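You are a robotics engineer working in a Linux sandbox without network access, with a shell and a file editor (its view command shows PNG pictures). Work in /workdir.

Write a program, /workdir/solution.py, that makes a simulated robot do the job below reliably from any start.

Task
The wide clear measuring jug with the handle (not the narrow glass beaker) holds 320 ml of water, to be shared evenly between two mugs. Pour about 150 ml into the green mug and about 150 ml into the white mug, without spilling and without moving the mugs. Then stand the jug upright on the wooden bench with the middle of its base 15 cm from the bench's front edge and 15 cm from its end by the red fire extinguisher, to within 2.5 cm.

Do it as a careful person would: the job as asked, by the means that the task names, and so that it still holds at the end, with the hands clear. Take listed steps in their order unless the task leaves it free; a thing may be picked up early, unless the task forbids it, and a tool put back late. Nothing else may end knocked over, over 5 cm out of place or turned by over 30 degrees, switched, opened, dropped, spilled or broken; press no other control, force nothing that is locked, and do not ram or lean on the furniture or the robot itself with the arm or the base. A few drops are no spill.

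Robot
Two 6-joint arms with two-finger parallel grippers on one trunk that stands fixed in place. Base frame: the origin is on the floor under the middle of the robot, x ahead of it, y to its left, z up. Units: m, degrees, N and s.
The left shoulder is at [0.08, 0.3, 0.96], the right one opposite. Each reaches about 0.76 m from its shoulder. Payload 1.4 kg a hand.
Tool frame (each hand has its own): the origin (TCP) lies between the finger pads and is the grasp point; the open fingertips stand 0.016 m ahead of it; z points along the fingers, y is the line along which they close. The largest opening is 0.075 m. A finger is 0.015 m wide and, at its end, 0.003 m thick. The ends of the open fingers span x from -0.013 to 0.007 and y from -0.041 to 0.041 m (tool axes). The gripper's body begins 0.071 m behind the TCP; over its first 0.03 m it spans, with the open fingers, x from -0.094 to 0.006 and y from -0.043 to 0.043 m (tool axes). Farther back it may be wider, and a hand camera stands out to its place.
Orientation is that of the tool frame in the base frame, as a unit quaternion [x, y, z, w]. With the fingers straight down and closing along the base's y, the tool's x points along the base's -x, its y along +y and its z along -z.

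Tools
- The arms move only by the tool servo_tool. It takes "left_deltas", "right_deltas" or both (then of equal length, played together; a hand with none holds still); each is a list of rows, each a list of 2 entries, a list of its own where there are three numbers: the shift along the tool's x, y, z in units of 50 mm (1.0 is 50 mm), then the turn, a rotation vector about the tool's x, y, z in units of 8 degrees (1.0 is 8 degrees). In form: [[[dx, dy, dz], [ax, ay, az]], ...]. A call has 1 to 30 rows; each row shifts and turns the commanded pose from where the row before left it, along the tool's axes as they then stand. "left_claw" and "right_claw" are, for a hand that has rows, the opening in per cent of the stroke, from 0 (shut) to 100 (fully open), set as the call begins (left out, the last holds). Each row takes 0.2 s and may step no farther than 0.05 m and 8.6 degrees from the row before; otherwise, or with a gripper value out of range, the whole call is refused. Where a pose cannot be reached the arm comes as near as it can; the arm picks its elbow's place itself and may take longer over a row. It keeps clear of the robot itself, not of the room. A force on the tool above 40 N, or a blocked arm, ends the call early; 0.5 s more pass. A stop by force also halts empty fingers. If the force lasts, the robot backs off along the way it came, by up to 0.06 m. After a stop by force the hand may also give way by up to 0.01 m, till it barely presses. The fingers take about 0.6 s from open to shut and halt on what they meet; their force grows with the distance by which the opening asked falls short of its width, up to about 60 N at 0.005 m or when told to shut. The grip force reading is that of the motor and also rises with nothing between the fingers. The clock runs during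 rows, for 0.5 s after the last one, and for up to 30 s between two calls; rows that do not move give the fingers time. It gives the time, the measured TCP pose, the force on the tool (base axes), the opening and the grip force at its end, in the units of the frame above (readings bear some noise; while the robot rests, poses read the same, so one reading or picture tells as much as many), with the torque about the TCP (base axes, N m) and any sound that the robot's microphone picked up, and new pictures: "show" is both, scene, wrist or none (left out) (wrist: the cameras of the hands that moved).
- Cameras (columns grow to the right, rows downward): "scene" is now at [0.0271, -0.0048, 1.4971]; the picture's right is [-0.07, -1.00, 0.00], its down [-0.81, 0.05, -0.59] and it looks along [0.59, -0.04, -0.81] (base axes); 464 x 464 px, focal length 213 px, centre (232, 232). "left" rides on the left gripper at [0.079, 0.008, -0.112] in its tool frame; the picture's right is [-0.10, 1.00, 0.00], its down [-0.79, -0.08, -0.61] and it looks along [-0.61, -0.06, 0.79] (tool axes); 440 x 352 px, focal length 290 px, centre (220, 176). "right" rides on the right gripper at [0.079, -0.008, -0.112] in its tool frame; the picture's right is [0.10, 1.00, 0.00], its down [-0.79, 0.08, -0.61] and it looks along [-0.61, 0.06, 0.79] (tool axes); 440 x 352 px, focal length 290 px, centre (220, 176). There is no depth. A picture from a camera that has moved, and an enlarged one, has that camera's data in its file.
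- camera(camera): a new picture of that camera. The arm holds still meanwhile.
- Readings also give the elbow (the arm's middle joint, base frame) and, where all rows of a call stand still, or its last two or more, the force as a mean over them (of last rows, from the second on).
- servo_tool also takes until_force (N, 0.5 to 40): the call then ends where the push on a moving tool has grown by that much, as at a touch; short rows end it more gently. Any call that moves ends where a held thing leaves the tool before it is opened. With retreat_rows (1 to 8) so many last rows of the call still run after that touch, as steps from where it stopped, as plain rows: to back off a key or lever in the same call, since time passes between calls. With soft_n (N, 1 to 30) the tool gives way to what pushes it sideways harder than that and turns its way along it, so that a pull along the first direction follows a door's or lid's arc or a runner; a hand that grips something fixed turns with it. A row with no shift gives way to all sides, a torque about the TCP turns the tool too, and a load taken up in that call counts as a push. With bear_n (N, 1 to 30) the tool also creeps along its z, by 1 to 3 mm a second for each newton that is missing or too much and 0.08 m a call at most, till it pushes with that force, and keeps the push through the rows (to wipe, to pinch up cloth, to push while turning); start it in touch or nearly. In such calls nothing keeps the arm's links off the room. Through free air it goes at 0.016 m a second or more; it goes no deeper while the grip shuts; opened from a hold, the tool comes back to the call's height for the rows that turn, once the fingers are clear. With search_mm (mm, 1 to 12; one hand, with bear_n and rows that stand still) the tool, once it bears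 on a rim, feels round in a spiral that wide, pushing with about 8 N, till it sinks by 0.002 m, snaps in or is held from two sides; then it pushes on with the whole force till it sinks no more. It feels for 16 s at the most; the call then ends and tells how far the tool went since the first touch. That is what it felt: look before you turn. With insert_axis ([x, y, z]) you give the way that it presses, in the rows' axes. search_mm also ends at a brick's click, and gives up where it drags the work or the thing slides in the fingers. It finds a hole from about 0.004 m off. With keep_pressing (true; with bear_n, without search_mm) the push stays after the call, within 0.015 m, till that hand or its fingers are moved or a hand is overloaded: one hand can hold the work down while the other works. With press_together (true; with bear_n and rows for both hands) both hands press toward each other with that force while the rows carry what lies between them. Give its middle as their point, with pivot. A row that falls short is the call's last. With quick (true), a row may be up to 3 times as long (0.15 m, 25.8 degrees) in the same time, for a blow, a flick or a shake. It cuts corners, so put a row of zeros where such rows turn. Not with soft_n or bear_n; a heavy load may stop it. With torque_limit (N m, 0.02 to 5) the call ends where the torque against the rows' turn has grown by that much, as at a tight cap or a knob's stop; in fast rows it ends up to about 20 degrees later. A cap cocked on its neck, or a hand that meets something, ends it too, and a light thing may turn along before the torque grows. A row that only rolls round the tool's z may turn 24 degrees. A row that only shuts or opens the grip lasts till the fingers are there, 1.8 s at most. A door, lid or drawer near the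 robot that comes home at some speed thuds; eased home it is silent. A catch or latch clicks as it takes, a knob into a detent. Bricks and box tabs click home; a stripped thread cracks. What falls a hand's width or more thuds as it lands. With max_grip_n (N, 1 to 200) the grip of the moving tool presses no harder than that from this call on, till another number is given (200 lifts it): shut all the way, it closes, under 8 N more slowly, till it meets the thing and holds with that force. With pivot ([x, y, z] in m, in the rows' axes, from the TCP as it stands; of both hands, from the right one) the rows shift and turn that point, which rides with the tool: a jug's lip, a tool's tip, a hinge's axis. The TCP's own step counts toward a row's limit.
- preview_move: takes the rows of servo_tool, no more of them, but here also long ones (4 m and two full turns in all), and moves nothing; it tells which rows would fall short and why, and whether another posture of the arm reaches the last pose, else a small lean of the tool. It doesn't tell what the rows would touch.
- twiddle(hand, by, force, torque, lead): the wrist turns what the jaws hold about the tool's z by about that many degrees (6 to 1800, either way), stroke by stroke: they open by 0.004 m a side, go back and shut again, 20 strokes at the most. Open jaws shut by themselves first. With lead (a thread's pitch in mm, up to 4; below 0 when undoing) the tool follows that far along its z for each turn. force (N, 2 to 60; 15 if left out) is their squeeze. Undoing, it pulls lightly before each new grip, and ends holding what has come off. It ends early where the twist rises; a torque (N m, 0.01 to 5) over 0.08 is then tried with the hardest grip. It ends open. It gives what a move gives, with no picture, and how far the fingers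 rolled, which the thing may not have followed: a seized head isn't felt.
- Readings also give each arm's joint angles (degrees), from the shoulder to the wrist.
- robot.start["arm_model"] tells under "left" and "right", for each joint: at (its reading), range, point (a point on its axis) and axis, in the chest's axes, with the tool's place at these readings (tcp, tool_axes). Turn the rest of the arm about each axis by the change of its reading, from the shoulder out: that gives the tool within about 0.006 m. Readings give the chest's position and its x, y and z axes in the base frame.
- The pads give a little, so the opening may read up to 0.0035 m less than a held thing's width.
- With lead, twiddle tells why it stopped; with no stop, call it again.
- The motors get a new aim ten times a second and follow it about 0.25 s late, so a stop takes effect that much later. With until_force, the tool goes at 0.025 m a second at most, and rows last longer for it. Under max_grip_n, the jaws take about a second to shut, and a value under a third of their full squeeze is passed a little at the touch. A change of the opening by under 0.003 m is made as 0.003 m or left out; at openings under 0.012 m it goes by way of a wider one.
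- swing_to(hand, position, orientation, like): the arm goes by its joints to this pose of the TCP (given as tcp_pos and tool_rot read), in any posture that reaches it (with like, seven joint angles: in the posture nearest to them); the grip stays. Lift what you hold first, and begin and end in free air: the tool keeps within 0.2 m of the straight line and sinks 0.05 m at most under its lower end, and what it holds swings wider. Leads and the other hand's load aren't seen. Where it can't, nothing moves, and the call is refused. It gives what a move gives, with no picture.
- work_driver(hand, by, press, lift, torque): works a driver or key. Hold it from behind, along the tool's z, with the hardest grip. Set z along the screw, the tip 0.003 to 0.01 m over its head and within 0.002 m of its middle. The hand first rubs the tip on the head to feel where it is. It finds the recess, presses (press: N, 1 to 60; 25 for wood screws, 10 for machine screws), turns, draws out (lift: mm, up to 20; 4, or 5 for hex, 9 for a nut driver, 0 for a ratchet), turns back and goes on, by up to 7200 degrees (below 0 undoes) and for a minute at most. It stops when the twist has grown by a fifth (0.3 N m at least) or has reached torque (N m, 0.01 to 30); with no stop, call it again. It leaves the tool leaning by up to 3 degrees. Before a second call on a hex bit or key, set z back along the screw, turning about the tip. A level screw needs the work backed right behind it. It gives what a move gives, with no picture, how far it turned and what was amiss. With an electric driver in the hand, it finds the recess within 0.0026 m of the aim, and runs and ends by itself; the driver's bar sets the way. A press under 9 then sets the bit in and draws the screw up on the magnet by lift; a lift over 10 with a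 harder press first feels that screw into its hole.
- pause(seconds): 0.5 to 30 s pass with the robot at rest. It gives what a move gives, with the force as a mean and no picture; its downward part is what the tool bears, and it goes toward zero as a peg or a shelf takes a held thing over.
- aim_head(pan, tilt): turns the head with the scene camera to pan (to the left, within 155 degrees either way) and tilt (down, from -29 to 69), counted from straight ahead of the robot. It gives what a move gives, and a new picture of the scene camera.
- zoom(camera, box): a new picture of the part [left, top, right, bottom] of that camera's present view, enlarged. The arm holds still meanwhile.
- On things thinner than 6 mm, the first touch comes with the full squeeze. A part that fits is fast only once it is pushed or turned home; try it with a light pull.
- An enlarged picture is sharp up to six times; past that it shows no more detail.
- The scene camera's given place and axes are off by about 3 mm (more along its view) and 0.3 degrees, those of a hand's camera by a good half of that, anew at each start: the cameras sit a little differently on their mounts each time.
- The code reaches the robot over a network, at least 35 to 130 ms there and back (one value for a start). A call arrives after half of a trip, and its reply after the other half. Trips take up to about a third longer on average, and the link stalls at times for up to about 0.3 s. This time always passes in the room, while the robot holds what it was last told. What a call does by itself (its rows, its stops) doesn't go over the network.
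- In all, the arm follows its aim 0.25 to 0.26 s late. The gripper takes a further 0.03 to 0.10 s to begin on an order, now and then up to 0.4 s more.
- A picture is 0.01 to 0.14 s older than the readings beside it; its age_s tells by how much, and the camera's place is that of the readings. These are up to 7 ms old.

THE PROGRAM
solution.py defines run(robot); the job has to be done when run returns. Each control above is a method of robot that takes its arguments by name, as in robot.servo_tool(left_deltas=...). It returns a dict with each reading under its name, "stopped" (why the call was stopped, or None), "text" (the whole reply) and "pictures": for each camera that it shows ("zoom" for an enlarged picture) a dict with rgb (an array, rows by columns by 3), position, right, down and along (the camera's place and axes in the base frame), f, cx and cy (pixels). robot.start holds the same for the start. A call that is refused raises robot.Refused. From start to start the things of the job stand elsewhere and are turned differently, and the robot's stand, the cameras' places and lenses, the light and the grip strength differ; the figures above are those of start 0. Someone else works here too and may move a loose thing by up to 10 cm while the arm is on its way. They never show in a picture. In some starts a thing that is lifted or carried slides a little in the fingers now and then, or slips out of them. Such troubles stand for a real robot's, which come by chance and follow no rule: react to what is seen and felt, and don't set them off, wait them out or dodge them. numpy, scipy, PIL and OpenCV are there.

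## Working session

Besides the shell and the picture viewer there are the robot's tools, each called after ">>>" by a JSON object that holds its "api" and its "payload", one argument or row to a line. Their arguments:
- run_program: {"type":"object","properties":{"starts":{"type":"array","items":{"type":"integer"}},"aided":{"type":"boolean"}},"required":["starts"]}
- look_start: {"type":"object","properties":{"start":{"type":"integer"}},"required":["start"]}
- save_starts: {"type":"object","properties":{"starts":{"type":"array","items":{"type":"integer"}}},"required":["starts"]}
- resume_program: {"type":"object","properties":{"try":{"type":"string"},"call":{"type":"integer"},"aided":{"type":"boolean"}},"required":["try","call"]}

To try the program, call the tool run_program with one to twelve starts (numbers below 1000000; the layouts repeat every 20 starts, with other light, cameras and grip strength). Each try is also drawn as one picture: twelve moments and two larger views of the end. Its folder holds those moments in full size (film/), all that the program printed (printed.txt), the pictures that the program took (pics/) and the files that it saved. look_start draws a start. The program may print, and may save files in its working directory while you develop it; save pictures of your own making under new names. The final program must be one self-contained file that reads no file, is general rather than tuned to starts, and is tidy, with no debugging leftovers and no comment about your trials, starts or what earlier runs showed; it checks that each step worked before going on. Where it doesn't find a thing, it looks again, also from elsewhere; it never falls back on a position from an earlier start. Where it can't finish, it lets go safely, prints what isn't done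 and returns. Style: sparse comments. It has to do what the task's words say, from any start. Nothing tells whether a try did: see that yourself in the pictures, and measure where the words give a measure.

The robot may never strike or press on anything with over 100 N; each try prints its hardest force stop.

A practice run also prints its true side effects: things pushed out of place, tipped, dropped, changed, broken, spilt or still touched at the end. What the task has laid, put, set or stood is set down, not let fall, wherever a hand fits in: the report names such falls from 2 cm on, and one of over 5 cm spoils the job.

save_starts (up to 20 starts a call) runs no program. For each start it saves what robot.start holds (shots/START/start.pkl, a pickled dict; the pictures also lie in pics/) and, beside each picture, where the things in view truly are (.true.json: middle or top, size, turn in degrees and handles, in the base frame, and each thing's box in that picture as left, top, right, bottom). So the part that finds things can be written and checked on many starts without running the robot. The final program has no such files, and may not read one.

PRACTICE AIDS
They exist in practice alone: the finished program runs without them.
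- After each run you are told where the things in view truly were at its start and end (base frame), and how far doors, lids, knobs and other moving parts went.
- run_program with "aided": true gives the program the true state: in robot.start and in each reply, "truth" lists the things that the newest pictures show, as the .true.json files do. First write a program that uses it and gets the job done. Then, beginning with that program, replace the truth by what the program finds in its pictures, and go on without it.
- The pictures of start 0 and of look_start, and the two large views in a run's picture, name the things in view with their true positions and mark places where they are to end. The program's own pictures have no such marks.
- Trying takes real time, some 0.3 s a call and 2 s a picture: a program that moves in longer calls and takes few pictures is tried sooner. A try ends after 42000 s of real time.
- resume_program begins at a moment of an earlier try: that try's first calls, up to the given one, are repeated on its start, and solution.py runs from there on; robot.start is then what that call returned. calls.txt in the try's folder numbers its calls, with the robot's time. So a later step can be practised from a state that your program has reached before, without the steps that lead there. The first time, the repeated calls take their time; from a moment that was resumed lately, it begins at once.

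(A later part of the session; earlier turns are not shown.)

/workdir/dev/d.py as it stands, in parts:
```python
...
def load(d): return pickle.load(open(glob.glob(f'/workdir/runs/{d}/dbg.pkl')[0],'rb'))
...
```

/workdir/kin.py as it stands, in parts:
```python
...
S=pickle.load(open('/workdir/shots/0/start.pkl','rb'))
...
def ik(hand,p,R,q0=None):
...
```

```bash
cd /workdir && echo == 24; sed -n '30,66p' runs/012_start24/dbg.txt | grep -v "mug score" | cut -c1-200; echo == 30; sed -n '62,112p' runs/012_start30/dbg.txt | grep -v "mug score" | cut -c1-200
```

```text
== 24
 33   56.9 FIT sight<<lambda><search jug score 0.99 at [637.3 225.6 959.2] moved [ 5.2 -2.  -7. ] [1.5 3.2 1.8] tilt 35.2 yaw -9.6 TRUE dc [2.4 0.2 1.2] tilt 35
 35   62.5 left 10 err [ 3.1 -0.5  6.7] [-0.4 -0.6 -0. ] w 0.0097 tilt 41.7 base z 87 lip [ 8.7 23.1 55.2]
 36   62.5 FIT sight<pour<step jug score 0.91 at [648.6 231.4 949.1] moved [-1.6 -1.5  1.2] [-0.1 -0.3  0.2] tilt 41.6 yaw -10.9 TRUE dc [ 0.6 -0.5  2.5] tilt 42
 38   67.8 left 10 err [ 0.3 -0.8 -0.8] [-0.2 -0.1 -0.4] w 0.0094 tilt 49.8 base z 77 lip [ 3.1 17.4 23.5]
 39   67.8 FIT sight<pour<step jug score 0.77 at [649.  232.3 935.3] moved [ 1.9 -1.  -0.3] [-0.9  0.4 -0.3] tilt 48.8 yaw -11.8 TRUE dc [3.9 0.8 0.5] tilt 50
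 39   67.8 FIT sight<pour<step jug score 0.77 at [649.7 232.4 934.7] moved [ 2.5 -0.8 -0.8] [-1.   0.4 -0.3] tilt 48.8 yaw -11.9 TRUE dc [ 4.6  0.9 -0. ] tilt 50
 40   76.3 left 30 err [ 2.2 -0.5  9.6] [ 0.  -2.3 -0. ] w 0.0094 tilt 68.9 base z 130 lip [11.3 15.9 23.4]
 42   78.6 left 8 err [ 2.6 -1.9  0.9] [ 0.4 -0.4  0.3] w 0.0094 tilt 53.4 base z 95 lip [ 8.  19.  32.3]
 44   80.3 WATER 163.55916752751853
 45   83.8 left 9 err [-3.2 -0.1 -8.3] [0.3 0.8 0.1] w 0.0094 tilt 38.6 base z 87 lip [ 0.8 24.8 63.8]
 47   89.7 left 21 err [ 2.1  1.2 12.5] [ 0.4 -1.9 -0. ] w 0.0094 tilt 46.5 base z 196 lip [ 15.5  24.8 147.4]
 48   89.7 FIT sight<<lambda><search jug score 0.85 at [ 679.5   75.4 1056.6] moved [-0.5  0.7  0. ] [ 0.   0.4 -0.2] tilt 46.3 yaw -23.9 TRUE dc [3.4 0.7 0.7] tilt 47
 48   89.7 FIT sight<<lambda><search jug score 0.85 at [ 679.4   75.4 1056.6] moved [-0.7  0.7  0.1] [ 0.   0.4 -0.2] tilt 46.3 yaw -24.0 TRUE dc [3.2 0.7 0.7] tilt 47
 50   95.6 left 10 err [ 1.9 -1.7 -2.5] [-0.   0.4 -0.1] w 0.0094 tilt 53.2 base z 164 lip [10.8 21.2 97.5]
 51   95.6 FIT sight<pour<step jug score 0.66 at [ 680.    75.  1023.4] moved [ 3.8 -1.4 -5.1] [ 0.9 -0.9  0. ] tilt 54.4 yaw -23.8 TRUE dc [ 6.7  0.2 -0.9] tilt 54
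 51   95.6 FIT sight<pour<step jug score 0.66 at [ 680.4   74.9 1023.1] moved [ 4.2 -1.4 -5.4] [ 0.9 -0.9 -0. ] tilt 54.4 yaw -23.9 TRUE dc [ 7.2  0.2 -1.2] tilt 54
 53  101.4 left 10 err [ 1.6 -1.6 -5.1] [ 0.3  0.5 -0.2] w 0.0094 tilt 61.4 base z 150 lip [10.  22.2 60.4]
 54  101.4 FIT sight<pour<step jug score 0.53 at [ 674.9   76.9 1009.3] moved [-1.3 -2.4  0.5] [-0.9  0.1  0.2] tilt 60.6 yaw -23.8 TRUE dc [ 5.7 -0.1 -1.8] tilt 61
 54  101.4 FIT sight<pour<step jug score 0.53 at [ 675.1   76.9 1009.1] moved [-1.1 -2.4  0.4] [-0.9  0.1  0.2] tilt 60.6 yaw -23.8 TRUE dc [ 5.9 -0.2 -2. ] tilt 61
 55  110.2 left 30 err [-6.   3.3 26.6] [-1.5 -3.5  0. ] w 0.0076 tilt 85.1 base z 196 lip [11.2 14.1 41.8]
 57  113.1 STOPPED stopped in row 7 (left hand): the held thing left the tool; the commanded pose is now the measured one
 57  113.1 TEXT heard: thud
 57  113.1 left 8 err [-2.  -5.6  8. ] [ 0.3 -3.1  0.1] w 0.0000 tilt 70.6 base z 178 lip [16.7 18.  62.8]
 58  115.3 right 7 err [-0.3  0.4 -1. ] [ 0.1 -0.  -0.1] w 0.0342 
 59  118.1 right 11 err [ 0.1 -0.1 -0.9] [-0.2 -0.2  0. ] w 0.0342 
 60  119.6 right 4 err [0.3 0.5 0.5] [0.5 0.5 0.1] w 0.0342 
 61  121.8 left 7 err [-0.2 -0.3  0. ] [0. 0. 0.] w 0.0338 
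 62  124.6 left 11 err [ 2.9 -0.  -6.3] [ 0.2  0.8 -0.1] w 0.0338 
 63  128.6 left 17 err [-0.9  1.6  9. ] [ 0.3 -1.2  0.2] w 0.0338 
 64  128.6 FIT finder<search<find_jug jug score 0.11 at [625.6 226.5 862.1] moved [16.8  3.7  1.2] [0.  0.2 8.8] tilt 0.2 yaw 9.6 TRUE dc [-123.7  294.6   23.6] tilt 86
 66  128.6 FIT finder<search<find_jug jug score 0.23 at [ 766.7 -426.4  864.4] moved [12.5 -3.1  3.5] [-0.3  0.2 14.4] tilt 0.4 yaw 15.2 TRUE dc [  15.9 -358.2   25.9] tilt 86
== 30
 66  125.6 FIT sight<<lambda><search jug score 1.53 at [380.3  -3.6 967.2] moved [-0.5 -1.2 -1.9] [ 0.3 -0.2  0.2] tilt 0.8 yaw -29.7 TRUE dc [-1.1  2.1  3.7] tilt 0
 67  130.5 right 14 err [ 0.6 -1.4  0.8] [-0.1 -0.9  0.1] w 0.0450 
 68  132.9 right 9 err [-5.5 -1.3 -4.1] [-0.4  0.8 -0.2] w 0.0450 
 69  133.9 right 2 err [0.9 1.1 1.1] [-0.1  0.2 -0.3] w 0.0450 
 70  135.6 right 6 err [3.5 0.7 3.3] [ 0.3 -0.2 -0. ] w 0.0450 
 71  136.6 right 2 err [ 1.1 -0.8 -1. ] [ 0.3 -0.2 -0. ] w 0.0450 
 72  136.6 FIT hand_error<g<take_by_rim jug score 0.79 at [381.1 -16.1 952.3] moved [  5.5  -6.9 -11.6] [-1.7  2.6 -2.1] tilt 2.7 yaw -31.7 TRUE dc [  2.6  -9.6 -11. ] tilt 1
 72  136.6 HANDERR (array([-4.4,  6.2,  9.8]), array([ 1.7, -2.6,  2.1]))
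 73  138.8 right 2 err [-2.6  2.8 -0.6] [ 0.2 -0.7  1.1] w 0.0450 
 74  139.8 right 2 err [-0.4  0.1  0.5] [-0.1  0.3 -0.2] w 0.0450 
 75  139.8 FIT hand_error<g<take_by_rim jug score 0.78 at [381.3 -17.3 952.8] moved [-0.7 -0.9  0.8] [-0.2  0.  -0.2] tilt 2.9 yaw -31.9 TRUE dc [  2.8 -10.6 -10.5] tilt 1
 75  139.8 HANDERR (array([-3.6,  7.1,  8.9]), array([ 1.9, -2.6,  2.3]))
 76  142.7 right 6 err [ 0.7 -1.1  0.2] [ 0.   0.  -0.5] w 0.0450 
 77  144.5 right 6 err [-3.4 -2.2  0.3] [-0.3  0.4 -0.5] w 0.0450 
 78  145.4 right 2 err [ 2.  -0.   0.5] [-0.  -0.1 -0. ] w 0.0450 
 79  146.4 right 2 err [1.6 0.5 0.6] [-0.  -0.2  0.1] w 0.0450 
 80  149.4 right 12 err [0.2 0.6 5.4] [ 0.3 -0.7  0.1] w 0.0450 
 81  150.4 right 2 err [1.2 0.9 0.6] [ 0.1 -0.1  0.2] w 0.0450 
 82  153.6 right 7 err [-0.8  0.8 -2.5] [0.1 0.4 0.5] w 0.0065 
 83  155.8 left 7 err [-0.3  0.   0. ] [-0.7  0.1  0.2] w 0.0333 
 84  158.6 left 11 err [ 2.8 -1.7 20.9] [-2.5 -3.2 -0.2] w 0.0335 
 85  161.1 left 10 err [-1.  -1.  -1.4] [-0.1  0.3  0.4] w 0.0335 
 86  161.1 FIT sight<<lambda><search jug score 1.36 at [377.5  -6.8 960.2] moved [-0.5 -1.6 -5.7] [-0.7  0.8  0.2] tilt 1.0 yaw -29.5 TRUE dc [-1.8  2.7  3.5] tilt 1
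 87  166.3 right 15 err [ -3.4  -1.5 -18.1] [-1.1  3.4 -0.3] w 0.0065 tilt 3.6 base z 107
 88  170.0 TEXT right hand out of reach, approached as far as the arm can: row 16 (row 16: the arm can't take that pose from this posture; short by 0.012 m and 0.0 degrees)
 88  170.0 right 21 err [-51.4  -4.2  16.5] [-0.3 -2.3 -0. ] w 0.0065 tilt 2.3 base z 126
 89  170.0 FIT sight<put_down<step jug score 1.09 at [ 631.6 -255.9 1003.1] moved [  1.5 -10.5  10.1] [ 0.7 -1.   1.2] tilt 3.3 yaw -59.2 TRUE dc [-5.4  3.2  6.3] tilt 3
 90  175.0 right 13 err [ -4.4  -0.7 -12.1] [0.1 2.1 0.2] w 0.0065 tilt 2.1 base z 18
 91  175.0 FIT sight<put_down<step jug score 1.25 at [ 662.  -244.9  877.2] moved [-5.3  0.  -6.6] [-0.  -0.2 -0.5] tilt 1.9 yaw -60.7 TRUE dc [-3.2  3.5  4.2] tilt 2
 92  178.0 right 5 err [ 1.6 -0.2 -0.8] [ 0.   0.5 -0.4] w 0.0065 tilt 0.5 base z -1
 93  179.4 TEXT right hand out of reach, approached as far as the arm can: row 1 (row 1: the arm can't take that pose from this posture; short by 0.0 m and 3.0 degrees)
 93  179.4 right 7 err [-0.9 -0.5  1.4] [-0.1  0.2  0.1] w 0.0333 
 94  180.2 TEXT right hand out of reach, approached as far as the arm can: row 1 (row 1: the arm is stretched; short by 0.004 m and 0.0 degrees)
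 94  180.2 right 11 err [  4.4   0.4 -66.3] [0.  0.5 0. ] w 0.0333 
 95  184.4 TEXT heard: thud, thud
 95  184.4 right 18 err [10.3  5.1 24.4] [ 0.6 -0.3 -0.2] w 0.0333 
 96  184.4 FIT finder<search<find_jug jug score 0.16 at [ 681.9 -248.4  864.7] moved [ 21.  -21.9  -0.7] [-0.   0.  18.5] tilt 0.0 yaw -41.9 TRUE dc [524.2 565.  878.2] tilt 85
 98  184.4 FIT finder<search<find_jug jug score 0.30 at [ 804.2 -412.4  865.6] moved [ 70.6 -32.2  -0.2] [ 0.2 -0.2 65.2] tilt 0.3 yaw 4.8 TRUE dc [645.7 449.5 890.1] tilt 86
 99  184.4 FIT finder<search<find_jug jug score 0.25 at [ 663.4 -333.   860.3] moved [-29.5  28.4  -4.6] [ -0.6   0.2 -10.8] tilt 0.6 yaw -71.1 TRUE dc [521.2 519.7 884.7] tilt 86
100  184.4 FIT finder<search<find_jug jug score 0.28 at [ 779.4 -407.8  858. ] moved [ 8.6 52.6 -7.5] [ -0.2  -0.1 -54.4] tilt 0.2 yaw -114.8 TRUE dc [636.3 433.  882.5] tilt 86
101  184.4 FIT finder<search<find_jug jug score 0.19 at [ 743.  -461.4  867.4] moved [12.1 49.6  2.1] [ -0.3   0.1 -53.1] tilt 0.3 yaw -113.4 TRUE dc [600.3 379.8 891.9] tilt 86
103  194.6 FIT finder<search<find_jug jug score 0.19 at [ 682.5 -251.7  867.3] moved [ 21.7 -25.7   1.8] [-0.2 -0.2 19.3] tilt 0.3 yaw -41.0 TRUE dc [535.2 607.  891.9] tilt 86
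105  194.6 FIT finder<search<find_jug jug score 0.33 at [ 814.6 -425.   860.1] moved [ 81.  -40.3  -5.6] [ 0.3  0.1 67.7] tilt 0.3 yaw 7.4 TRUE dc [655.9 437.  884.7] tilt 86
106  194.6 FIT finder<search<find_jug jug score 0.20 at [ 770.9 -403.7  862.8] moved [-9.4 22.7 -2.8] [ -0.3  -0.2 -19. ] tilt 0.3 yaw -79.3 TRUE dc [628.8 446.5 887.3] tilt 86
107  194.6 FIT finder<search<find_jug jug score 0.22 at [ 694.7 -357.9  866.1] moved [-2.5 10.9  0.9] [-0.9 -0.2 -9.6] tilt 0.9 yaw -69.9 TRUE dc [551.9 495.5 890.5] tilt 86
108  194.6 FIT finder<search<find_jug jug score 0.20 at [ 742.4 -454.6  862.7] moved [ 5.9 70.1 -2.9] [ -0.5  -0.1 -57.7] tilt 0.5 yaw -118.1 TRUE dc [599.2 385.8 887.2] tilt 86
110  204.4 FIT finder<search<find_jug jug score 0.14 at [ 673.9 -241.6  867.6] moved [ 12.1 -13.8   2.4] [-0.   0.2 16.9] tilt 0.2 yaw -43.4 TRUE dc [527.7 616.6 892.1] tilt 86
112  204.4 FIT finder<search<find_jug jug score 0.27 at [ 803.8 -410.2  862.7] moved [ 77.3 -36.8  -2.7] [-0.1 -0.1 67.7] tilt 0.1 yaw 7.4 TRUE dc [644.7 452.1 887.2] tilt 86
113  204.4 FIT finder<search<find_jug jug score 0.24 at [ 682.3 -341.3  863.4] moved [ 3.3 69.4 -2. ] [ -0.2   0.1 -60.3] tilt 0.2 yaw -120.7 TRUE dc [538.7 498.1 887.9] tilt 86
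114  204.4 FIT finder<search<find_jug jug score 0.22 at [ 767.2 -396.4  863.4] moved [ 0.7 62.6 -2.5] [ -0.2  -0.5 -56.3] tilt 0.5 yaw -116.7 TRUE dc [623.5 444.2 888.1] tilt 86
115  204.4 FIT finder<search<find_jug jug score 0.32 at [515.  432.4 864. ] moved [  5.1 -10.3  -2. ] [ 0.2 -0.4 10.1] tilt 0.4 yaw -50.2 TRUE dc [ 369.3 1288.9  888.6] tilt 86
```

```bash
cd /workdir && python3 - <<'EOF'
import pickle,numpy as np
d=pickle.load(open('runs/012_start29/dbg.pkl','rb'))
for i in (32,35,41):
    n,k,r=d['log'][i]; print(i+1,n,r['text'][:1400]); print()
EOF
```

```text
33 servo_tool time: 54.9
left_tcp_pos: [0.6249, 0.1747, 1.1175]
left_tool_rot: [0.214, 0.682, 0.099, 0.692]
left_ft_force: [-5.9, 2.4, -5.3]
left_ft_torque: [0.19, -0.02, -0.02]
left_width: 0.0099
left_grip_force: 56.8
left_joint angles: [16.4, 16.4, 0.0, 98.9, -24.0, 97.1, -25.4]
left_elbow: [0.1511, 0.2731, 1.2129]
right_tcp_pos: [0.28, -0.5794, 1.0489]
right_tool_rot: [0.364, 0.788, -0.212, 0.448]
right_ft_force: [0.7, -1.0, 0.0]
right_ft_torque: [0.02, 0.07, 0.0]
right_width: 0.075
right_grip_force: 0.1
right_joint angles: [-52.5, -22.5, 0.0, 125.1, 18.1, 88.0, -1.7]
right_elbow: [0.011, -0.236, 1.2041]
left joints allow a turn about the tool's z of: [90.0, -140.0]
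chest position: [-0.0002, 0.0, 0.9599]
chest axes: [[1.0, 0.0, -0.0001], [0.0, 1.0, 0.0], [0.0001, 0.0, 1.0]]
head pan, tilt: [0.1, 48.0]

36 servo_tool time: 60.9
left_tcp_pos: [0.6219, 0.1676, 1.0732]
left_tool_rot: [0.273, 0.694, 0.171, 0.644]
left_ft_force: [0.9, -0.7, -1.9]
left_ft_torque: [0.03, 0.06, -0.06]
left_width: 0.0099
left_grip_force: 57.2
left_joint angles: [19.3, 19.4, 0.0, 101.4, -24.2, 102.6, -34.9]
left_elbow: [0.162, 0.2638, 1.209]
right_tcp_pos: [0.28, -0.5794, 1.0488]
right_tool_rot: [0.365, 0.788, -0.213, 0.448]
right_ft_force: [0.0, -0.2, 0.2]
right_ft_torque: [-0.01, 0.01, 0.0]
right_width: 0.075
right_grip_force: 0.1
right_joint angles: [-52.5, -22.5, 0.0, 125.1, 18.1, 88.1, -1.7]
right_elbow: [0.011, -0.236, 1.2041]
left joints allow a turn about the tool's z of: [80.0, -150.0]
chest position: [-0.0003, 0.0, 0.9599]
chest axes: [[1.0, 0.0, 0.0], [0.0, 1.0, 0.0], [0.0, 0.0, 1.0]]
head pan, tilt: [0.1, 48.0]
stops so far: 1
stopped in row 10 (left hand): the arm was blocked; the commanded pose is now the measured one

42 servo_tool time: 72.6
left_tcp_pos: [0.6214, 0.1768, 1.0728]
left_tool_rot: [0.243, 0.731, 0.128, 0.625]
left_ft_force: [0.1, 0.0, -0.7]
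left_ft_torque: [0.14, -0.17, -0.06]
left_width: 0.0099
left_grip_force: 57.1
left_joint angles: [17.4, 18.5, 0.0, 97.8, -15.3, 100.4, -28.0]
left_elbow: [0.1591, 0.269, 1.21]
right_tcp_pos: [0.2801, -0.5804, 1.0501]
right_tool_rot: [0.365, 0.788, -0.211, 0.448]
right_ft_force: [1.4, 0.2, 0.5]
right_ft_torque: [0.01, -0.02, -0.01]
right_width: 0.034
right_grip_force: 0.1
right_joint angles: [-52.7, -22.3, 0.0, 124.6, 18.3, 87.8, -1.7]
right_elbow: [0.0121, -0.236, 1.204]
left joints allow a turn about the tool's z of: [90.0, -140.0]
chest position: [-0.0002, 0.0, 0.9599]
chest axes: [[1.0, 0.0, -0.0001], [0.0, 1.0, 0.0], [0.0001, 0.0, 1.0]]
head pan, tilt: [0.1, 48.0]
stops so far: 2
stopped in row 8 (left hand): the arm was blocked; the commanded pose is now the measured one
```

```bash
cd /workdir && cat kin.py; cat dev/j1.py; for s in 25 28; do echo == $s; sed -n '28,48p' runs/012_start$s/dbg.txt | grep -v "FIT" | cut -c1-200; done
```

```text
import numpy as np,pickle
from scipy.spatial.transform import Rotation as Rot
from scipy.optimize import least_squares
S=pickle.load(open('/workdir/shots/0/start.pkl','rb'))
M=S['arm_model']
def fk(hand,q,M=M,links=False):
    m=M[hand];R=np.eye(3);t=np.zeros(3);pts=[]
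    for i in range(7):
        a=np.array(m['axis'][i]);c=np.array(m['point'][i])
        pts.append(R@c+t+[0,0,.96])
        if not a.any(): continue
        Ri=Rot.from_rotvec(a/np.linalg.norm(a)*np.radians(q[i]-m['at'][i])).as_matrix()
        t=R@(c-Ri@c)+t;R=R@Ri
    T=Rot.from_matrix(np.array(m['tool_axes']).T).as_matrix()
    if links: return pts
    return R@np.array(m['tcp'])+t+[0,0,.96],R@T
def ik(hand,p,R,q0=None):
    m=M[hand];idx=[0,1,3,4,5,6];rg=np.array(m['range'])[idx]
    q0=np.array(m['at'] if q0 is None else q0,float)
    def full(x):
        q=np.zeros(7);q[idx]=x;return q
    def f(x):
        pp,RR=fk(hand,full(x));return np.r_[(pp-p)*1000,np.degrees(Rot.from_matrix(RR@R.T).as_rotvec())*3]
    s=least_squares(f,np.clip(q0[idx],rg[:,0]+.1,rg[:,1]-.1),bounds=(rg[:,0],rg[:,1]))
    return full(s.x),np.linalg.norm(s.fun)
def rot(ax,deg): return Rot.from_euler(ax,deg,degrees=True).as_matrix()
def tool(az,pitch,roll=0):
    return rot('z',az)@rot('y',pitch+90)@rot('z',roll)
if __name__=='__main__':
    np.set_printoptions(precision=0,suppress=True)
    print(tool(0,90))
    for pitch in (10,20,30,40):
        print('pitch',pitch)
        Rg=tool(0,pitch)
        for h in ([.58,.26,.96],[.652,.326,.96],[.6,.37,.96],[.46,.3,1.0]):
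            print(' grasp',h,*ik('left',np.array(h),Rg))
        for mug in ([.56,-.145],[.65,-.06],[.62,.1],[.54,.1]):
          for yaw in (0,-20):
            out=[]
            for tilt in (0,60,90):
                Rj=rot('z',yaw)@rot('x',tilt)
                lip=np.r_[mug,1.0 if tilt else 1.12]
                q,e=ik('left',lip+Rj@np.array([0,.1665,-.045]),Rj@Rg)
                out.append(f'{q[[0,1,3,4,5,6]]} {e:.0f}')
            print(' pour',mug,yaw,*out)
import sys,pickle;sys.path.insert(0,'/workdir')
from kin import *
np.set_printoptions(precision=1,suppress=True,linewidth=200,floatmode='fixed')
L=pickle.load(open(sys.argv[1],'rb'));h=sys.argv[2]
c=np.array(S[h+'_tcp_pos']);C=Rot.from_quat(S[h+'_tool_rot']).as_matrix();qp=np.array(S[h+'_joint angles']);qcp=qp
I=[0,1,3,4,5,6]
for name,k,r,_,_ in L:
    if name not in('servo_tool','pause'): continue
    for d,a in k.get(h+'_deltas',[]):
        c=c+C@np.array(d)*.05;C=C@Rot.from_rotvec(np.radians(a)*8).as_matrix()
    p=np.array(r[h+'_tcp_pos']);R=Rot.from_quat(r[h+'_tool_rot']).as_matrix();q=np.array(r[h+'_joint angles'])
    if r['stopped']: print('STOP',r['stopped']);c,C=p,R
    qc,_=ik(h,c,C,q);qm,_=ik(h,p,R,q)
    if name=='pause' or h+'_deltas' in k: print('%5.1f %2d'%(r['time'],len(k.get(h+'_deltas',[]))),'m-c',(p-c)*1000,'dq',(qm-qc)[I],'moved c',(qc-qcp)[I],'F',r[h+'_ft_force'],r[h+'_width'])
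    qcp=qc
== 25
 31   48.6 STOPPED stopped in row 9 (left hand): the arm was blocked; the commanded pose is now the measured one
 31   48.6 left 9 err [ -0.3   0.6 -40.4] [2.3 6.9 0.5] w 0.0101 tilt 7.3 base z 81
 32   50.0 left 4 err [ -2.2   1.9 -17.1] [-0.2  1.5  0.2] w 0.0101 tilt 8.7 base z 114
 33   52.2 right 7 err [-0.1  0.3 -1.6] [ 0.1 -0.   0.1] w 0.0331 
 34   55.0 right 11 err [-0.5 -1.  -0.9] [ 0.1 -0.  -0.1] w 0.0331 
 35   56.3 right 4 err [-0.8 -0.2  1.2] [ 0.4  0.4 -0. ] w 0.0331 
 37   61.9 left 19 err [-1.   1.   5.1] [ 0.2  1.3 -0. ] w 0.0101 tilt 33.9 base z 100 lip [ 3.5 25.5 88.6]
 40   67.9 STOPPED stopped in row 10 (left hand): the arm was blocked; the commanded pose is now the measured one
 40   67.9 left 10 err [  2.5  -1.1 -28.9] [ 1.8  5.8 -0.1] w 0.0101 tilt 42.7 base z 50 lip [-1.6 25.9 16.5]
 41   69.2 left 4 err [ -0.2   0.  -27.2] [0.7 2.5 0.1] w 0.0101 tilt 43.1 base z 73 lip [-6. 27. 39.]
 42   71.2 right 7 err [-0.4  0.  -0.6] [0.2 0.1 0.1] w 0.0331 
 43   74.0 right 11 err [ 1.8 -1.3 -1.5] [-0.2 -0.1 -0.1] w 0.0331 
 44   75.4 right 4 err [-2.3  1.8  3.1] [ 0.4  0.3 -0. ] w 0.0331 
 46   79.0 STOPPED stopped in row 8 (left hand): the arm was blocked; the commanded pose is now the measured one
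 46   79.0 left 8 err [ -5.3   1.  -39.9] [ 3.3  8.7 -0. ] w 0.0101 tilt 36.2 base z 55 lip [-11.2  29.7  39. ]
 47   80.4 left 4 err [ -0.9  -0.5 -20.1] [ 0.4  1.5 -0.2] w 0.0101 tilt 36.5 base z 85 lip [-14.5  29.8  68.8]
 48   82.4 right 7 err [-0.1  0.3 -1. ] [ 0.   0.1 -0. ] w 0.0331 
== 28
 31   49.4 left 9 err [ 7.5 -0.6  0.1] [-0.2 -0.6  0.7] w 0.0101 tilt 0.6 base z 126
 34   56.8 left 19 err [-3.9 -2.1  5.6] [ 0.6  0.3 -1.1] w 0.0101 tilt 34.6 base z 101 lip [-4.2 23.4 87.5]
 37   62.7 STOPPED stopped in row 10 (left hand): the arm was blocked; the commanded pose is now the measured one
 37   62.7 left 10 err [ -0.7   2.  -32.7] [0.8 6.9 0.3] w 0.0101 tilt 42.5 base z 44 lip [-9.9 28.1 11.7]
 38   64.1 left 4 err [ -2.6   0.5 -20.9] [ 0.3  2.  -0. ] w 0.0101 tilt 42.8 base z 73 lip [-16.4  29.1  40.2]
 39   66.5 right 7 err [-0.3  0.6 -1.1] [0. 0. 0.] w 0.0336 
 40   69.3 right 11 err [ 0.2  0.1 -1.5] [ 0.1  0.  -0.2] w 0.0336 
 41   70.7 right 4 err [-0.6 -0.6  2.1] [0.1 0.3 0.1] w 0.0336 
 43   74.1 left 8 err [ 1.8 -2.6  1. ] [ 0.4  1.1 -0.2] w 0.0098 tilt 34.3 base z 95 lip [ 2.7 22.8 83.1]
 46   80.1 STOPPED stopped in row 10 (left hand): the arm was blocked; the commanded pose is now the measured one
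 46   80.1 left 10 err [ -5.5   3.3 -36. ] [ 0.4  7.5 -0. ] w 0.0098 tilt 42.0 base z 41 lip [-16.5  28.6   9.7]
 47   81.5 left 4 err [ -2.5   0.  -15.8] [ 0.1  1.  -0.1] w 0.0098 tilt 42.1 base z 75 lip [-21.1  28.7  43.8]
 48   83.5 right 7 err [ 0.   0.2 -0.7] [-0.   0.1 -0.1] w 0.0336 
 49   86.3 right 11 err [ 1.2 -0.3 -1.6] [ 0.1 -0.  -0.1] w 0.0336 
```

```bash
cd /workdir && cat > dev/j2.py <<'EOF'
import sys,pickle,glob;sys.path.insert(0,'/workdir')
from kin import *
np.set_printoptions(precision=1,suppress=True,linewidth=220,floatmode='fixed')
I=[0,1,3,4,5,6]
def go(f,h,lo=0,hi=999):
    d=pickle.load(open(f,'rb'));S=d['start']
    c=np.array(S[h+'_tcp_pos']);C=Rot.from_quat(S[h+'_tool_rot']).as_matrix();qp=np.array(S[h+'_joint angles']);pp=c
    for i,(name,k,r) in enumerate(d['log']):
        if name!='servo_tool' or h+'_deltas' not in k: continue
        c0,C0=c,C
        for dd,a in k[h+'_deltas']:
            c=c+C@np.array(dd)*.05;C=C@Rot.from_rotvec(np.radians(a)*8).as_matrix()
        p=np.array(r[h+'_tcp_pos']);R=Rot.from_quat(r[h+'_tool_rot']).as_matrix();q=np.array(r[h+'_joint angles'])
        if lo<=i+1<=hi:
            qc,_=ik(h,c,C,q);qm,_=ik(h,p,R,q)
            print('%3d %2d'%(i+1,len(k[h+'_deltas'])),'lead',(c-p)*1000,'%.1f'%(np.linalg.norm(c-p)*1000),'rot %.1f'%np.degrees(Rot.from_matrix(C@R.T).magnitude()),'dq',(qc-qm)[I],'cmd',(c-c0)*1000,'%.1f'%np.degrees(Rot.from_matrix(C@C0.T).magnitude()),'F',r[h+'_ft_force'],'STOP' if r['stopped'] else '')
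        if r['stopped']: break
if __name__=='__main__':
  for s in sys.argv[1].split(','):
    print('==',s);go(glob.glob(f'runs/{s}/dbg.pkl')[0],sys.argv[2],int(sys.argv[3]),int(sys.argv[4]))
EOF
python3 dev/j2.py 012_start25,012_start28,012_start29,012_start20,012_start22,012_start24,012_start26,012_start30 left 25 46
```

```text
== 012_start25
 26  9 lead [ 1.9 -0.1 -0.6] 2.0 rot 0.3 dq [ 0.1  0.4 -0.5  0.2  0.1 -0.3] cmd [44.0  0.2 -0.3] 0.2 F [-4.3, -0.1, 0.1] 
 27  7 lead [ 1.4 -0.5  0.3] 1.5 rot 0.6 dq [ 0.1  0.2 -0.4  0.2 -0.0 -0.6] cmd [0.0 0.0 0.0] 0.0 F [-5.0, 1.2, 0.8] 
 28 12 lead [10.0 -4.1 57.8] 58.8 rot 9.9 dq [ 0.2 -2.5 -1.9 -5.2 -0.3  2.2] cmd [ 0.0  0.0 65.0] 5.8 F [0.9, -0.9, -7.6] 
 30  9 lead [ 6.5 -6.7 63.9] 64.5 rot 11.0 dq [ 0.6 -2.3 -2.4 -5.7  0.2  2.4] cmd [ 1.3 -2.5 54.7] 6.4 F [3.6, 0.4, -8.0] 
 31  9 lead [  6.8  -7.3 104.3] 104.8 rot 18.3 dq [  0.0  -3.4  -3.6 -10.6  -1.2   5.2] cmd [ 2.7 -1.4 70.3] 5.9 F [0.5, -0.6, -2.2] STOP
== 012_start28
 25  8 lead [ 2.9 -1.2  0.4] 3.2 rot 0.3 dq [ 0.2  0.5 -0.5 -0.2  0.1  0.0] cmd [43.7  0.1  0.6] 0.2 F [-4.4, 1.3, -0.2] 
 26  2 lead [ 3.0 -1.6  0.9] 3.5 rot 0.6 dq [ 0.2  0.6 -0.4 -0.7 -0.2  0.2] cmd [ 2.1 -0.6  0.4] 0.2 F [-4.7, 0.5, -0.9] 
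 27  7 lead [2.6 0.5 1.0] 2.8 rot 0.7 dq [ 0.2  0.4 -0.5 -0.0  0.5 -0.5] cmd [0.0 0.0 0.0] 0.0 F [-3.6, -0.3, 0.6] 
 28 12 lead [ 9.4 -0.8 57.9] 58.7 rot 9.5 dq [-0.2 -2.5 -2.0 -5.2 -0.8  2.6] cmd [ 0.0  0.0 65.0] 5.8 F [0.5, -0.3, -8.4] 
 30  9 lead [ 5.5 -4.0 63.0] 63.3 rot 10.5 dq [ 0.3 -2.6 -2.1 -5.7  0.0  2.7] cmd [-6.2 -4.6 53.7] 6.6 F [4.8, 0.6, -8.3] 
 31  9 lead [-2.0 -3.5 62.8] 62.9 rot 9.9 dq [-0.3 -2.6 -2.2 -5.3 -1.2  2.7] cmd [-3.5 -0.6 71.1] 5.5 F [-1.6, -0.4, -9.8] 
 34 19 lead [ 1.9 -1.4 57.2] 57.3 rot 10.2 dq [ 0.2 -1.1 -2.2 -6.9  0.4  0.3] cmd [ 25.9 -80.3   2.9] 34.0 F [-4.5, 1.3, -7.6] 
 37 10 lead [ 2.5 -3.3 89.9] 90.0 rot 17.2 dq [  0.4  -2.4  -2.0 -13.0   0.3  -0.2] cmd [  3.6  -1.1 -18.9] 7.7 F [-0.2, 0.2, -1.1] STOP
== 012_start29
 25  2 lead [3.3 0.3 2.0] 3.9 rot 0.8 dq [-0.2  0.6 -0.5 -0.9 -0.3 -0.2] cmd [1.0 0.2 1.8] 0.6 F [-4.6, 0.0, 0.0] 
 26  7 lead [ 2.6 -0.7  1.0] 2.8 rot 0.8 dq [ 0.0  0.5 -0.4 -0.7 -0.3 -0.6] cmd [0.0 0.0 0.0] 0.0 F [-4.0, -0.1, 0.7] 
 27 12 lead [10.2 -4.2 57.8] 58.9 rot 10.1 dq [ 0.0 -2.5 -1.8 -5.3 -0.5  1.9] cmd [ 0.0  0.0 65.0] 5.8 F [2.9, -1.2, -8.5] 
 29  9 lead [ 6.3 -4.7 66.5] 66.9 rot 11.9 dq [ 0.3 -2.7 -2.1 -6.1  0.4  2.7] cmd [-2.6 -1.6 51.9] 6.7 F [0.7, 0.9, -7.3] 
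 30  9 lead [ 0.3 -2.5 67.5] 67.5 rot 11.6 dq [-0.3 -2.6 -2.3 -6.0 -0.9  3.0] cmd [-9.3  1.4 72.3] 5.5 F [0.3, -0.1, -7.8] 
 33 20 lead [ 1.6 -2.9 60.7] 60.8 rot 10.3 dq [ 0.2 -1.1 -2.7 -6.4 -0.0  0.4] cmd [ 54.7 -85.8   5.1] 36.2 F [-5.9, 2.4, -5.3] 
 36 10 lead [ 2.2 -3.9 87.3] 87.4 rot 16.4 dq [  0.3  -2.3  -1.9 -12.2   0.1  -0.1] cmd [ -2.4  -8.1 -17.7] 9.7 F [0.9, -0.7, -1.9] STOP
== 012_start20
 25  2 lead [3.1 1.2 1.8] 3.8 rot 0.8 dq [-0.1  0.5 -0.4 -0.9  0.1  0.0] cmd [1.5 0.7 2.7] 0.6 F [-4.6, 0.2, 0.0] 
 26  2 lead [2.6 1.8 3.9] 5.0 rot 1.4 dq [-0.2  0.3  0.0 -1.8 -0.0 -0.0] cmd [0.1 0.5 2.9] 1.1 F [-1.0, -0.1, 1.2] 
 27  7 lead [1.3 0.5 1.9] 2.3 rot 0.8 dq [-0.2  0.2  0.1 -1.0 -0.4  0.1] cmd [0.0 0.0 0.0] 0.0 F [-1.1, 0.1, 1.9] 
 28 12 lead [12.3 -4.1 60.5] 61.9 rot 10.2 dq [ 0.1 -2.6 -2.0 -5.2 -0.3  2.1] cmd [ 0.0  0.0 65.0] 5.8 F [-0.4, -0.7, -8.2] 
 30  9 lead [ 8.4 -5.9 68.4] 69.2 rot 11.9 dq [ 0.3 -2.7 -2.3 -6.1  0.0  2.8] cmd [-2.0 -4.2 55.5] 6.3 F [0.1, 0.7, -7.8] 
 31 10 lead [ 1.3 -2.7 67.6] 67.7 rot 11.1 dq [-0.2 -2.6 -2.5 -5.5 -0.9  2.6] cmd [-22.0  -1.1  72.4] 6.5 F [0.6, -0.2, -8.8] 
 34 19 lead [ 2.7 -2.9 58.6] 58.7 rot 9.9 dq [ 0.2 -1.0 -2.7 -6.1  0.3  0.5] cmd [ 71.2 -84.5   4.9] 35.8 F [-9.6, 3.1, -8.3] 
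 37 10 lead [ 1.3 -2.7 53.0] 53.1 rot 9.6 dq [ 0.3 -1.1 -1.6 -6.9  0.3 -0.1] cmd [ -1.0 -11.0 -22.6] 8.4 F [-3.6, 1.5, -5.0] 
 40 10 lead [ 0.7 -1.7 54.9] 55.0 rot 9.8 dq [ 0.2 -1.2 -1.7 -7.0  0.3 -0.7] cmd [ -7.3 -18.0  -7.5] 8.4 F [-2.7, 2.5, -3.9] 
 42 30 lead [-3.1 -1.1 46.8] 46.9 rot 8.1 dq [ 0.3 -1.0 -1.9 -5.5  0.0 -1.2] cmd [-10.9 -38.5  29.8] 17.6 F [-5.6, 3.9, -4.2] 
 44  8 lead [-4.8  2.6 45.5] 45.8 rot 7.4 dq [-0.2 -2.6 -0.1 -4.7 -0.6  0.1] cmd [  6.5  38.6 -20.2] 16.1 F [4.7, -2.6, -3.4] 
== 012_start22
 25  2 lead [ 3.2 -0.4  1.3] 3.5 rot 0.7 dq [ 0.0  0.6 -0.5 -0.6 -0.3 -0.1] cmd [1.7 0.1 2.0] 1.0 F [-1.8, 0.0, 2.8] 
 26  2 lead [ 3.0 -0.3  3.1] 4.4 rot 1.0 dq [-0.1  0.4 -0.5 -0.8 -0.6  0.1] cmd [-0.1  0.4  2.2] 0.3 F [-3.0, 0.1, 0.2] 
 27  7 lead [ 2.2  1.5 -0.6] 2.7 rot 0.8 dq [-0.0  0.5 -0.6  0.3  0.1 -0.8] cmd [0.0 0.0 0.0] 0.0 F [-3.7, 1.2, 1.4] 
 28 12 lead [ 9.2 -1.5 59.0] 59.8 rot 9.1 dq [-0.1 -2.7 -2.0 -4.5 -0.6  2.3] cmd [ 0.0  0.0 65.0] 5.8 F [1.0, -0.5, -7.1] 
 30  9 lead [ 6.0 -4.0 64.6] 65.0 rot 10.6 dq [ 0.3 -2.6 -2.0 -5.8  0.1  2.8] cmd [-8.6 -0.3 54.1] 6.7 F [-2.6, 0.2, -9.5] 
 31 10 lead [-1.4 -2.8 62.9] 63.0 rot 9.8 dq [-0.2 -2.6 -2.3 -5.2 -0.8  2.8] cmd [-28.4  -0.8  71.8] 5.7 F [0.7, -0.5, -8.5] 
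 34 19 lead [ 2.2 -2.4 56.1] 56.2 rot 10.2 dq [ 0.3 -1.0 -2.1 -6.9  0.2  0.5] cmd [ 22.4 -93.1   3.0] 34.4 F [-6.3, 2.5, -6.5] 
 37 10 lead [ 0.3 -0.7 51.2] 51.2 rot 9.4 dq [ 0.2 -1.2 -1.6 -6.7  0.5  0.1] cmd [  5.3  -3.0 -20.9] 7.2 F [-1.2, 1.2, -3.3] 
 40 10 lead [-1.0 -1.3 52.6] 52.6 rot 9.6 dq [ 0.4 -1.3 -1.5 -6.9  0.7 -0.7] cmd [ -3.5 -14.9 -10.8] 7.5 F [0.1, 0.8, -3.7] 
 42 30 lead [-3.5 -1.3 42.4] 42.6 rot 7.5 dq [ 0.4 -0.7 -2.0 -5.2  0.4 -1.5] cmd [-13.6 -50.1  31.8] 19.8 F [-3.2, 1.5, -3.2] 
 44  8 lead [-4.0  1.5 37.2] 37.4 rot 6.2 dq [-0.1 -1.8 -0.8 -3.7 -0.0 -0.1] cmd [  4.1  43.3 -20.5] 16.1 F [5.3, -2.2, -2.1] 
== 012_start24
 25  7 lead [ 1.2  1.3 -1.8] 2.5 rot 0.9 dq [ 0.0  0.4 -0.4  0.3  0.4 -0.7] cmd [0.0 0.0 0.0] 0.0 F [-5.8, 0.1, 0.0] 
 26 12 lead [ 8.8 -0.9 56.9] 57.6 rot 9.1 dq [-0.2 -2.8 -1.5 -4.6 -0.8  1.9] cmd [ 0.0  0.0 65.0] 5.8 F [1.7, -0.3, -7.6] 
 28  9 lead [ 7.7 -4.3 68.3] 68.8 rot 11.3 dq [ 0.2 -2.9 -2.3 -5.7 -0.3  2.7] cmd [-7.6 -2.0 52.7] 7.3 F [1.6, 1.9, -5.3] 
 29 10 lead [-0.6 -3.0 66.2] 66.2 rot 10.8 dq [-0.1 -2.8 -2.1 -5.7 -0.7  2.6] cmd [-31.3  -1.9  76.8] 6.2 F [1.0, -0.7, -7.4] 
 32 19 lead [ 2.2 -2.3 59.5] 59.6 rot 10.7 dq [ 0.2 -1.2 -2.0 -7.5 -0.0  0.2] cmd [ 49.9 -77.5   2.5] 34.7 F [1.1, 0.2, -3.4] 
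 35 10 lead [-0.9 -1.8 52.8] 52.8 rot 10.1 dq [ 0.2 -1.1 -1.1 -7.9  0.1 -0.3] cmd [ -3.6  -7.3 -18.6] 7.9 F [3.8, 0.1, -1.5] 
 38 10 lead [-1.1 -1.1 53.5] 53.6 rot 9.9 dq [ 0.3 -1.1 -1.4 -7.5  0.6 -1.1] cmd [ -4.5 -18.0 -11.6] 8.4 F [0.3, 1.0, -2.6] 
 40 30 lead [-3.4 -0.6 43.9] 44.1 rot 7.7 dq [ 0.3 -0.7 -2.0 -5.4  0.4 -1.5] cmd [-12.4 -44.4  28.0] 19.6 F [-1.3, 1.2, -3.6] 
 42  8 lead [-5.9  1.3 43.1] 43.5 rot 7.4 dq [ 0.1 -2.2 -0.3 -4.9  0.1 -0.1] cmd [  5.6  40.5 -19.5] 16.1 F [5.1, -0.7, -2.8] 
 45  9 lead [-2.8  1.4 51.4] 51.5 rot 8.2 dq [-0.2 -2.3 -1.4 -4.4 -0.3  0.7] cmd [ 3.6 32.1  4.7] 14.9 F [-3.6, -0.5, -7.1] 
== 012_start26
 25  7 lead [ 2.8 -1.5 -0.2] 3.2 rot 0.2 dq [ 0.2  0.5 -0.7  0.3  0.0 -0.1] cmd [0.0 0.0 0.0] 0.0 F [-5.8, 0.1, -0.2] 
 26 12 lead [13.7 -3.2 57.7] 59.4 rot 10.1 dq [ 0.0 -2.4 -2.0 -5.4 -0.6  2.4] cmd [ 0.0  0.0 65.0] 5.8 F [0.8, -1.3, -7.4] 
 28  9 lead [10.1 -4.8 66.6] 67.6 rot 11.5 dq [ 0.4 -2.6 -2.5 -5.8  0.3  2.5] cmd [-1.1 -0.8 56.2] 7.5 F [-0.5, 0.5, -8.2] 
 29  9 lead [ 2.6 -3.0 66.6] 66.7 rot 10.8 dq [-0.1 -2.5 -2.7 -5.2 -0.8  2.5] cmd [ 3.3 -1.3 74.7] 5.8 F [1.1, -1.4, -7.7] 
 32 19 lead [ 1.8 -1.4 51.5] 51.5 rot 9.8 dq [ 0.1 -1.1 -1.5 -7.2  0.1  0.3] cmd [ -0.4 -69.2   4.2] 34.9 F [1.3, 0.7, -1.8] 
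 35 10 lead [ 2.3 -1.5 50.6] 50.7 rot 9.9 dq [ 0.3 -1.0 -1.4 -7.6  0.7 -0.2] cmd [ -2.5  -9.6 -31.1] 8.0 F [2.3, -0.3, -3.4] 
 38 10 lead [ 0.4 -1.8 49.2] 49.3 rot 9.4 dq [ 0.3 -1.1 -1.5 -7.0  0.5 -0.7] cmd [ -5.5 -18.8  -3.4] 8.2 F [0.5, 0.3, -1.9] 
 40 30 lead [-3.0 -1.5 39.9] 40.0 rot 7.5 dq [ 0.4 -0.7 -1.7 -5.5  0.2 -1.4] cmd [-13.2 -41.2  23.2] 18.7 F [-4.5, 2.8, -3.2] 
 42  8 lead [-2.6  1.5 35.7] 35.8 rot 6.4 dq [-0.1 -1.7 -0.7 -4.1 -0.0 -0.1] cmd [  4.9  36.8 -20.3] 16.1 F [4.0, -2.9, -5.6] 
 45  9 lead [ 0.7 -0.5 47.7] 47.7 rot 7.6 dq [-0.1 -2.0 -2.0 -3.5 -0.3  0.4] cmd [ 6.6 29.3  1.7] 14.5 F [1.2, -1.1, -6.1] 
== 012_start30
 25  2 lead [ 3.4 -2.0  0.6] 4.0 rot 0.8 dq [ 0.1  0.6 -0.6 -0.6 -0.5  0.0] cmd [ 2.5 -0.7  1.0] 0.8 F [-6.4, -0.1, -0.9] 
 26  7 lead [ 2.3 -0.9 -1.7] 3.0 rot 0.4 dq [ 0.2  0.6 -0.5 -0.1  0.2 -0.3] cmd [0.0 0.0 0.0] 0.0 F [-5.5, -0.7, 1.2] 
 27 12 lead [12.2 -2.0 58.1] 59.4 rot 8.8 dq [-0.1 -2.7 -1.9 -4.0 -0.7  2.0] cmd [ 0.0  0.0 65.0] 5.8 F [1.2, -0.1, -6.9] 
 29  9 lead [10.9 -3.9 71.2] 72.2 rot 11.4 dq [ 0.1 -3.1 -2.3 -5.4 -0.4  2.6] cmd [-9.7  2.9 56.5] 7.8 F [1.2, -0.4, -9.8] 
 30 12 lead [ 2.0 -3.0 56.8] 56.9 rot 9.6 dq [-0.1 -2.6 -1.4 -5.5 -0.8  2.2] cmd [-60.2  -2.1  78.3] 6.4 F [4.4, -0.1, -3.4] 
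 33 19 lead [ 6.6 -3.2 58.1] 58.5 rot 10.7 dq [ 0.4 -1.1 -2.2 -7.4  0.5  0.1] cmd [ 37.9 -53.4  -9.1] 34.4 F [-5.3, 1.6, -5.9] 
 36 10 lead [ 4.1 -2.6 51.1] 51.4 rot 9.5 dq [ 0.3 -1.1 -1.6 -6.9  0.3 -0.5] cmd [  4.0 -18.5 -16.2] 8.4 F [-1.1, 0.6, -3.1] 
 39 10 lead [ 3.0 -1.6 49.4] 49.5 rot 9.4 dq [ 0.3 -1.0 -1.4 -7.2  0.7 -0.8] cmd [ -5.8 -17.2 -11.5] 8.1 F [4.6, -1.0, -2.7] 
 41 30 lead [-0.8 -2.8 42.4] 42.5 rot 7.5 dq [ 0.4 -0.7 -1.9 -5.4  0.1 -1.6] cmd [ -7.3 -36.5  25.3] 19.0 F [-4.2, 2.2, -4.1] 
 43  8 lead [-0.8  2.4 44.1] 44.1 rot 7.2 dq [-0.3 -2.2 -1.0 -4.0 -0.5 -0.0] cmd [  1.9  31.6 -20.3] 16.1 F [2.3, -1.3, -4.1] 
 46  9 lead [ 3.0  1.2 53.4] 53.5 rot 8.3 dq [-0.4 -2.1 -2.1 -3.9 -0.8  0.4] cmd [ 4.0 26.9  7.4] 14.7 F [0.2, -0.2, -5.3] 
```

```bash
cd /workdir && for s in 25 28 29 20; do echo == $s; sed -n '24,66p' runs/012_start$s/calls.txt | grep -v "zoom" | cut -c1-110; done 2>&1 | head -120
```

```text
== 25
24 32.5 s servo_tool
26 36.5 s servo_tool
27 38.6 s servo_tool
28 41.6 s servo_tool
30 45.7 s servo_tool
31 48.6 s servo_tool
32 50.0 s servo_tool
33 52.2 s servo_tool
34 55.0 s servo_tool
35 56.3 s servo_tool
37 61.9 s servo_tool
40 67.9 s servo_tool
41 69.2 s servo_tool
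42 71.2 s servo_tool
43 74.0 s servo_tool
44 75.4 s servo_tool
46 79.0 s servo_tool
47 80.4 s servo_tool
48 82.4 s servo_tool
49 85.2 s servo_tool
50 86.5 s servo_tool
52 90.1 s servo_tool
53 91.6 s servo_tool
54 93.6 s servo_tool
55 96.3 s servo_tool
56 97.7 s servo_tool
58 100.8 s servo_tool
61 106.5 s servo_tool
62 107.9 s servo_tool
63 109.8 s servo_tool
64 112.6 s servo_tool
65 114.0 s servo_tool
66 118.1 s servo_tool
== 28
25 36.7 s servo_tool
26 37.7 s servo_tool
27 39.9 s servo_tool
28 42.9 s servo_tool
30 47.0 s servo_tool
31 49.4 s servo_tool
34 56.8 s servo_tool
37 62.7 s servo_tool
38 64.1 s servo_tool
39 66.5 s servo_tool
40 69.3 s servo_tool
41 70.7 s servo_tool
43 74.1 s servo_tool
46 80.1 s servo_tool
47 81.5 s servo_tool
48 83.5 s servo_tool
49 86.3 s servo_tool
50 87.7 s servo_tool
52 91.4 s servo_tool
53 92.8 s servo_tool
54 94.8 s servo_tool
55 97.6 s servo_tool
56 99.0 s servo_tool
58 102.9 s servo_tool
59 104.3 s servo_tool
60 106.2 s servo_tool
61 109.0 s servo_tool
62 110.5 s servo_tool
64 113.8 s servo_tool
65 115.2 s servo_tool
66 117.2 s servo_tool
== 29
24 35.0 s servo_tool
25 36.0 s servo_tool
26 38.1 s servo_tool
27 41.1 s servo_tool
29 45.1 s servo_tool
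30 47.4 s servo_tool
33 54.9 s servo_tool
36 60.9 s servo_tool
37 62.2 s servo_tool
38 64.6 s servo_tool
39 67.4 s servo_tool
40 68.8 s servo_tool
42 72.6 s servo_tool
43 74.0 s servo_tool
44 75.9 s servo_tool
45 78.7 s servo_tool
46 80.1 s servo_tool
48 83.6 s servo_tool
49 85.0 s servo_tool
50 87.0 s servo_tool
51 89.8 s servo_tool
52 91.1 s servo_tool
54 94.7 s servo_tool
55 96.0 s servo_tool
56 98.0 s servo_tool
57 100.8 s servo_tool
58 102.2 s servo_tool
60 105.7 s servo_tool
61 107.1 s servo_tool
62 109.1 s servo_tool
63 111.9 s servo_tool
64 113.2 s servo_tool
65 116.4 s servo_tool
== 20
24 35.5 s servo_tool
25 36.4 s servo_tool
26 37.4 s servo_tool
27 39.6 s servo_tool
28 42.6 s servo_tool
30 46.6 s servo_tool
31 49.2 s servo_tool
34 56.6 s servo_tool
37 62.0 s servo_tool
40 67.2 s servo_tool
42 75.2 s servo_tool
44 77.4 s servo_tool
45 79.0 s pause
47 82.6 s servo_tool
49 88.6 s servo_tool
52 93.9 s servo_tool
55 98.9 s servo_tool
57 107.8 s servo_tool
59 110.0 s servo_tool
```

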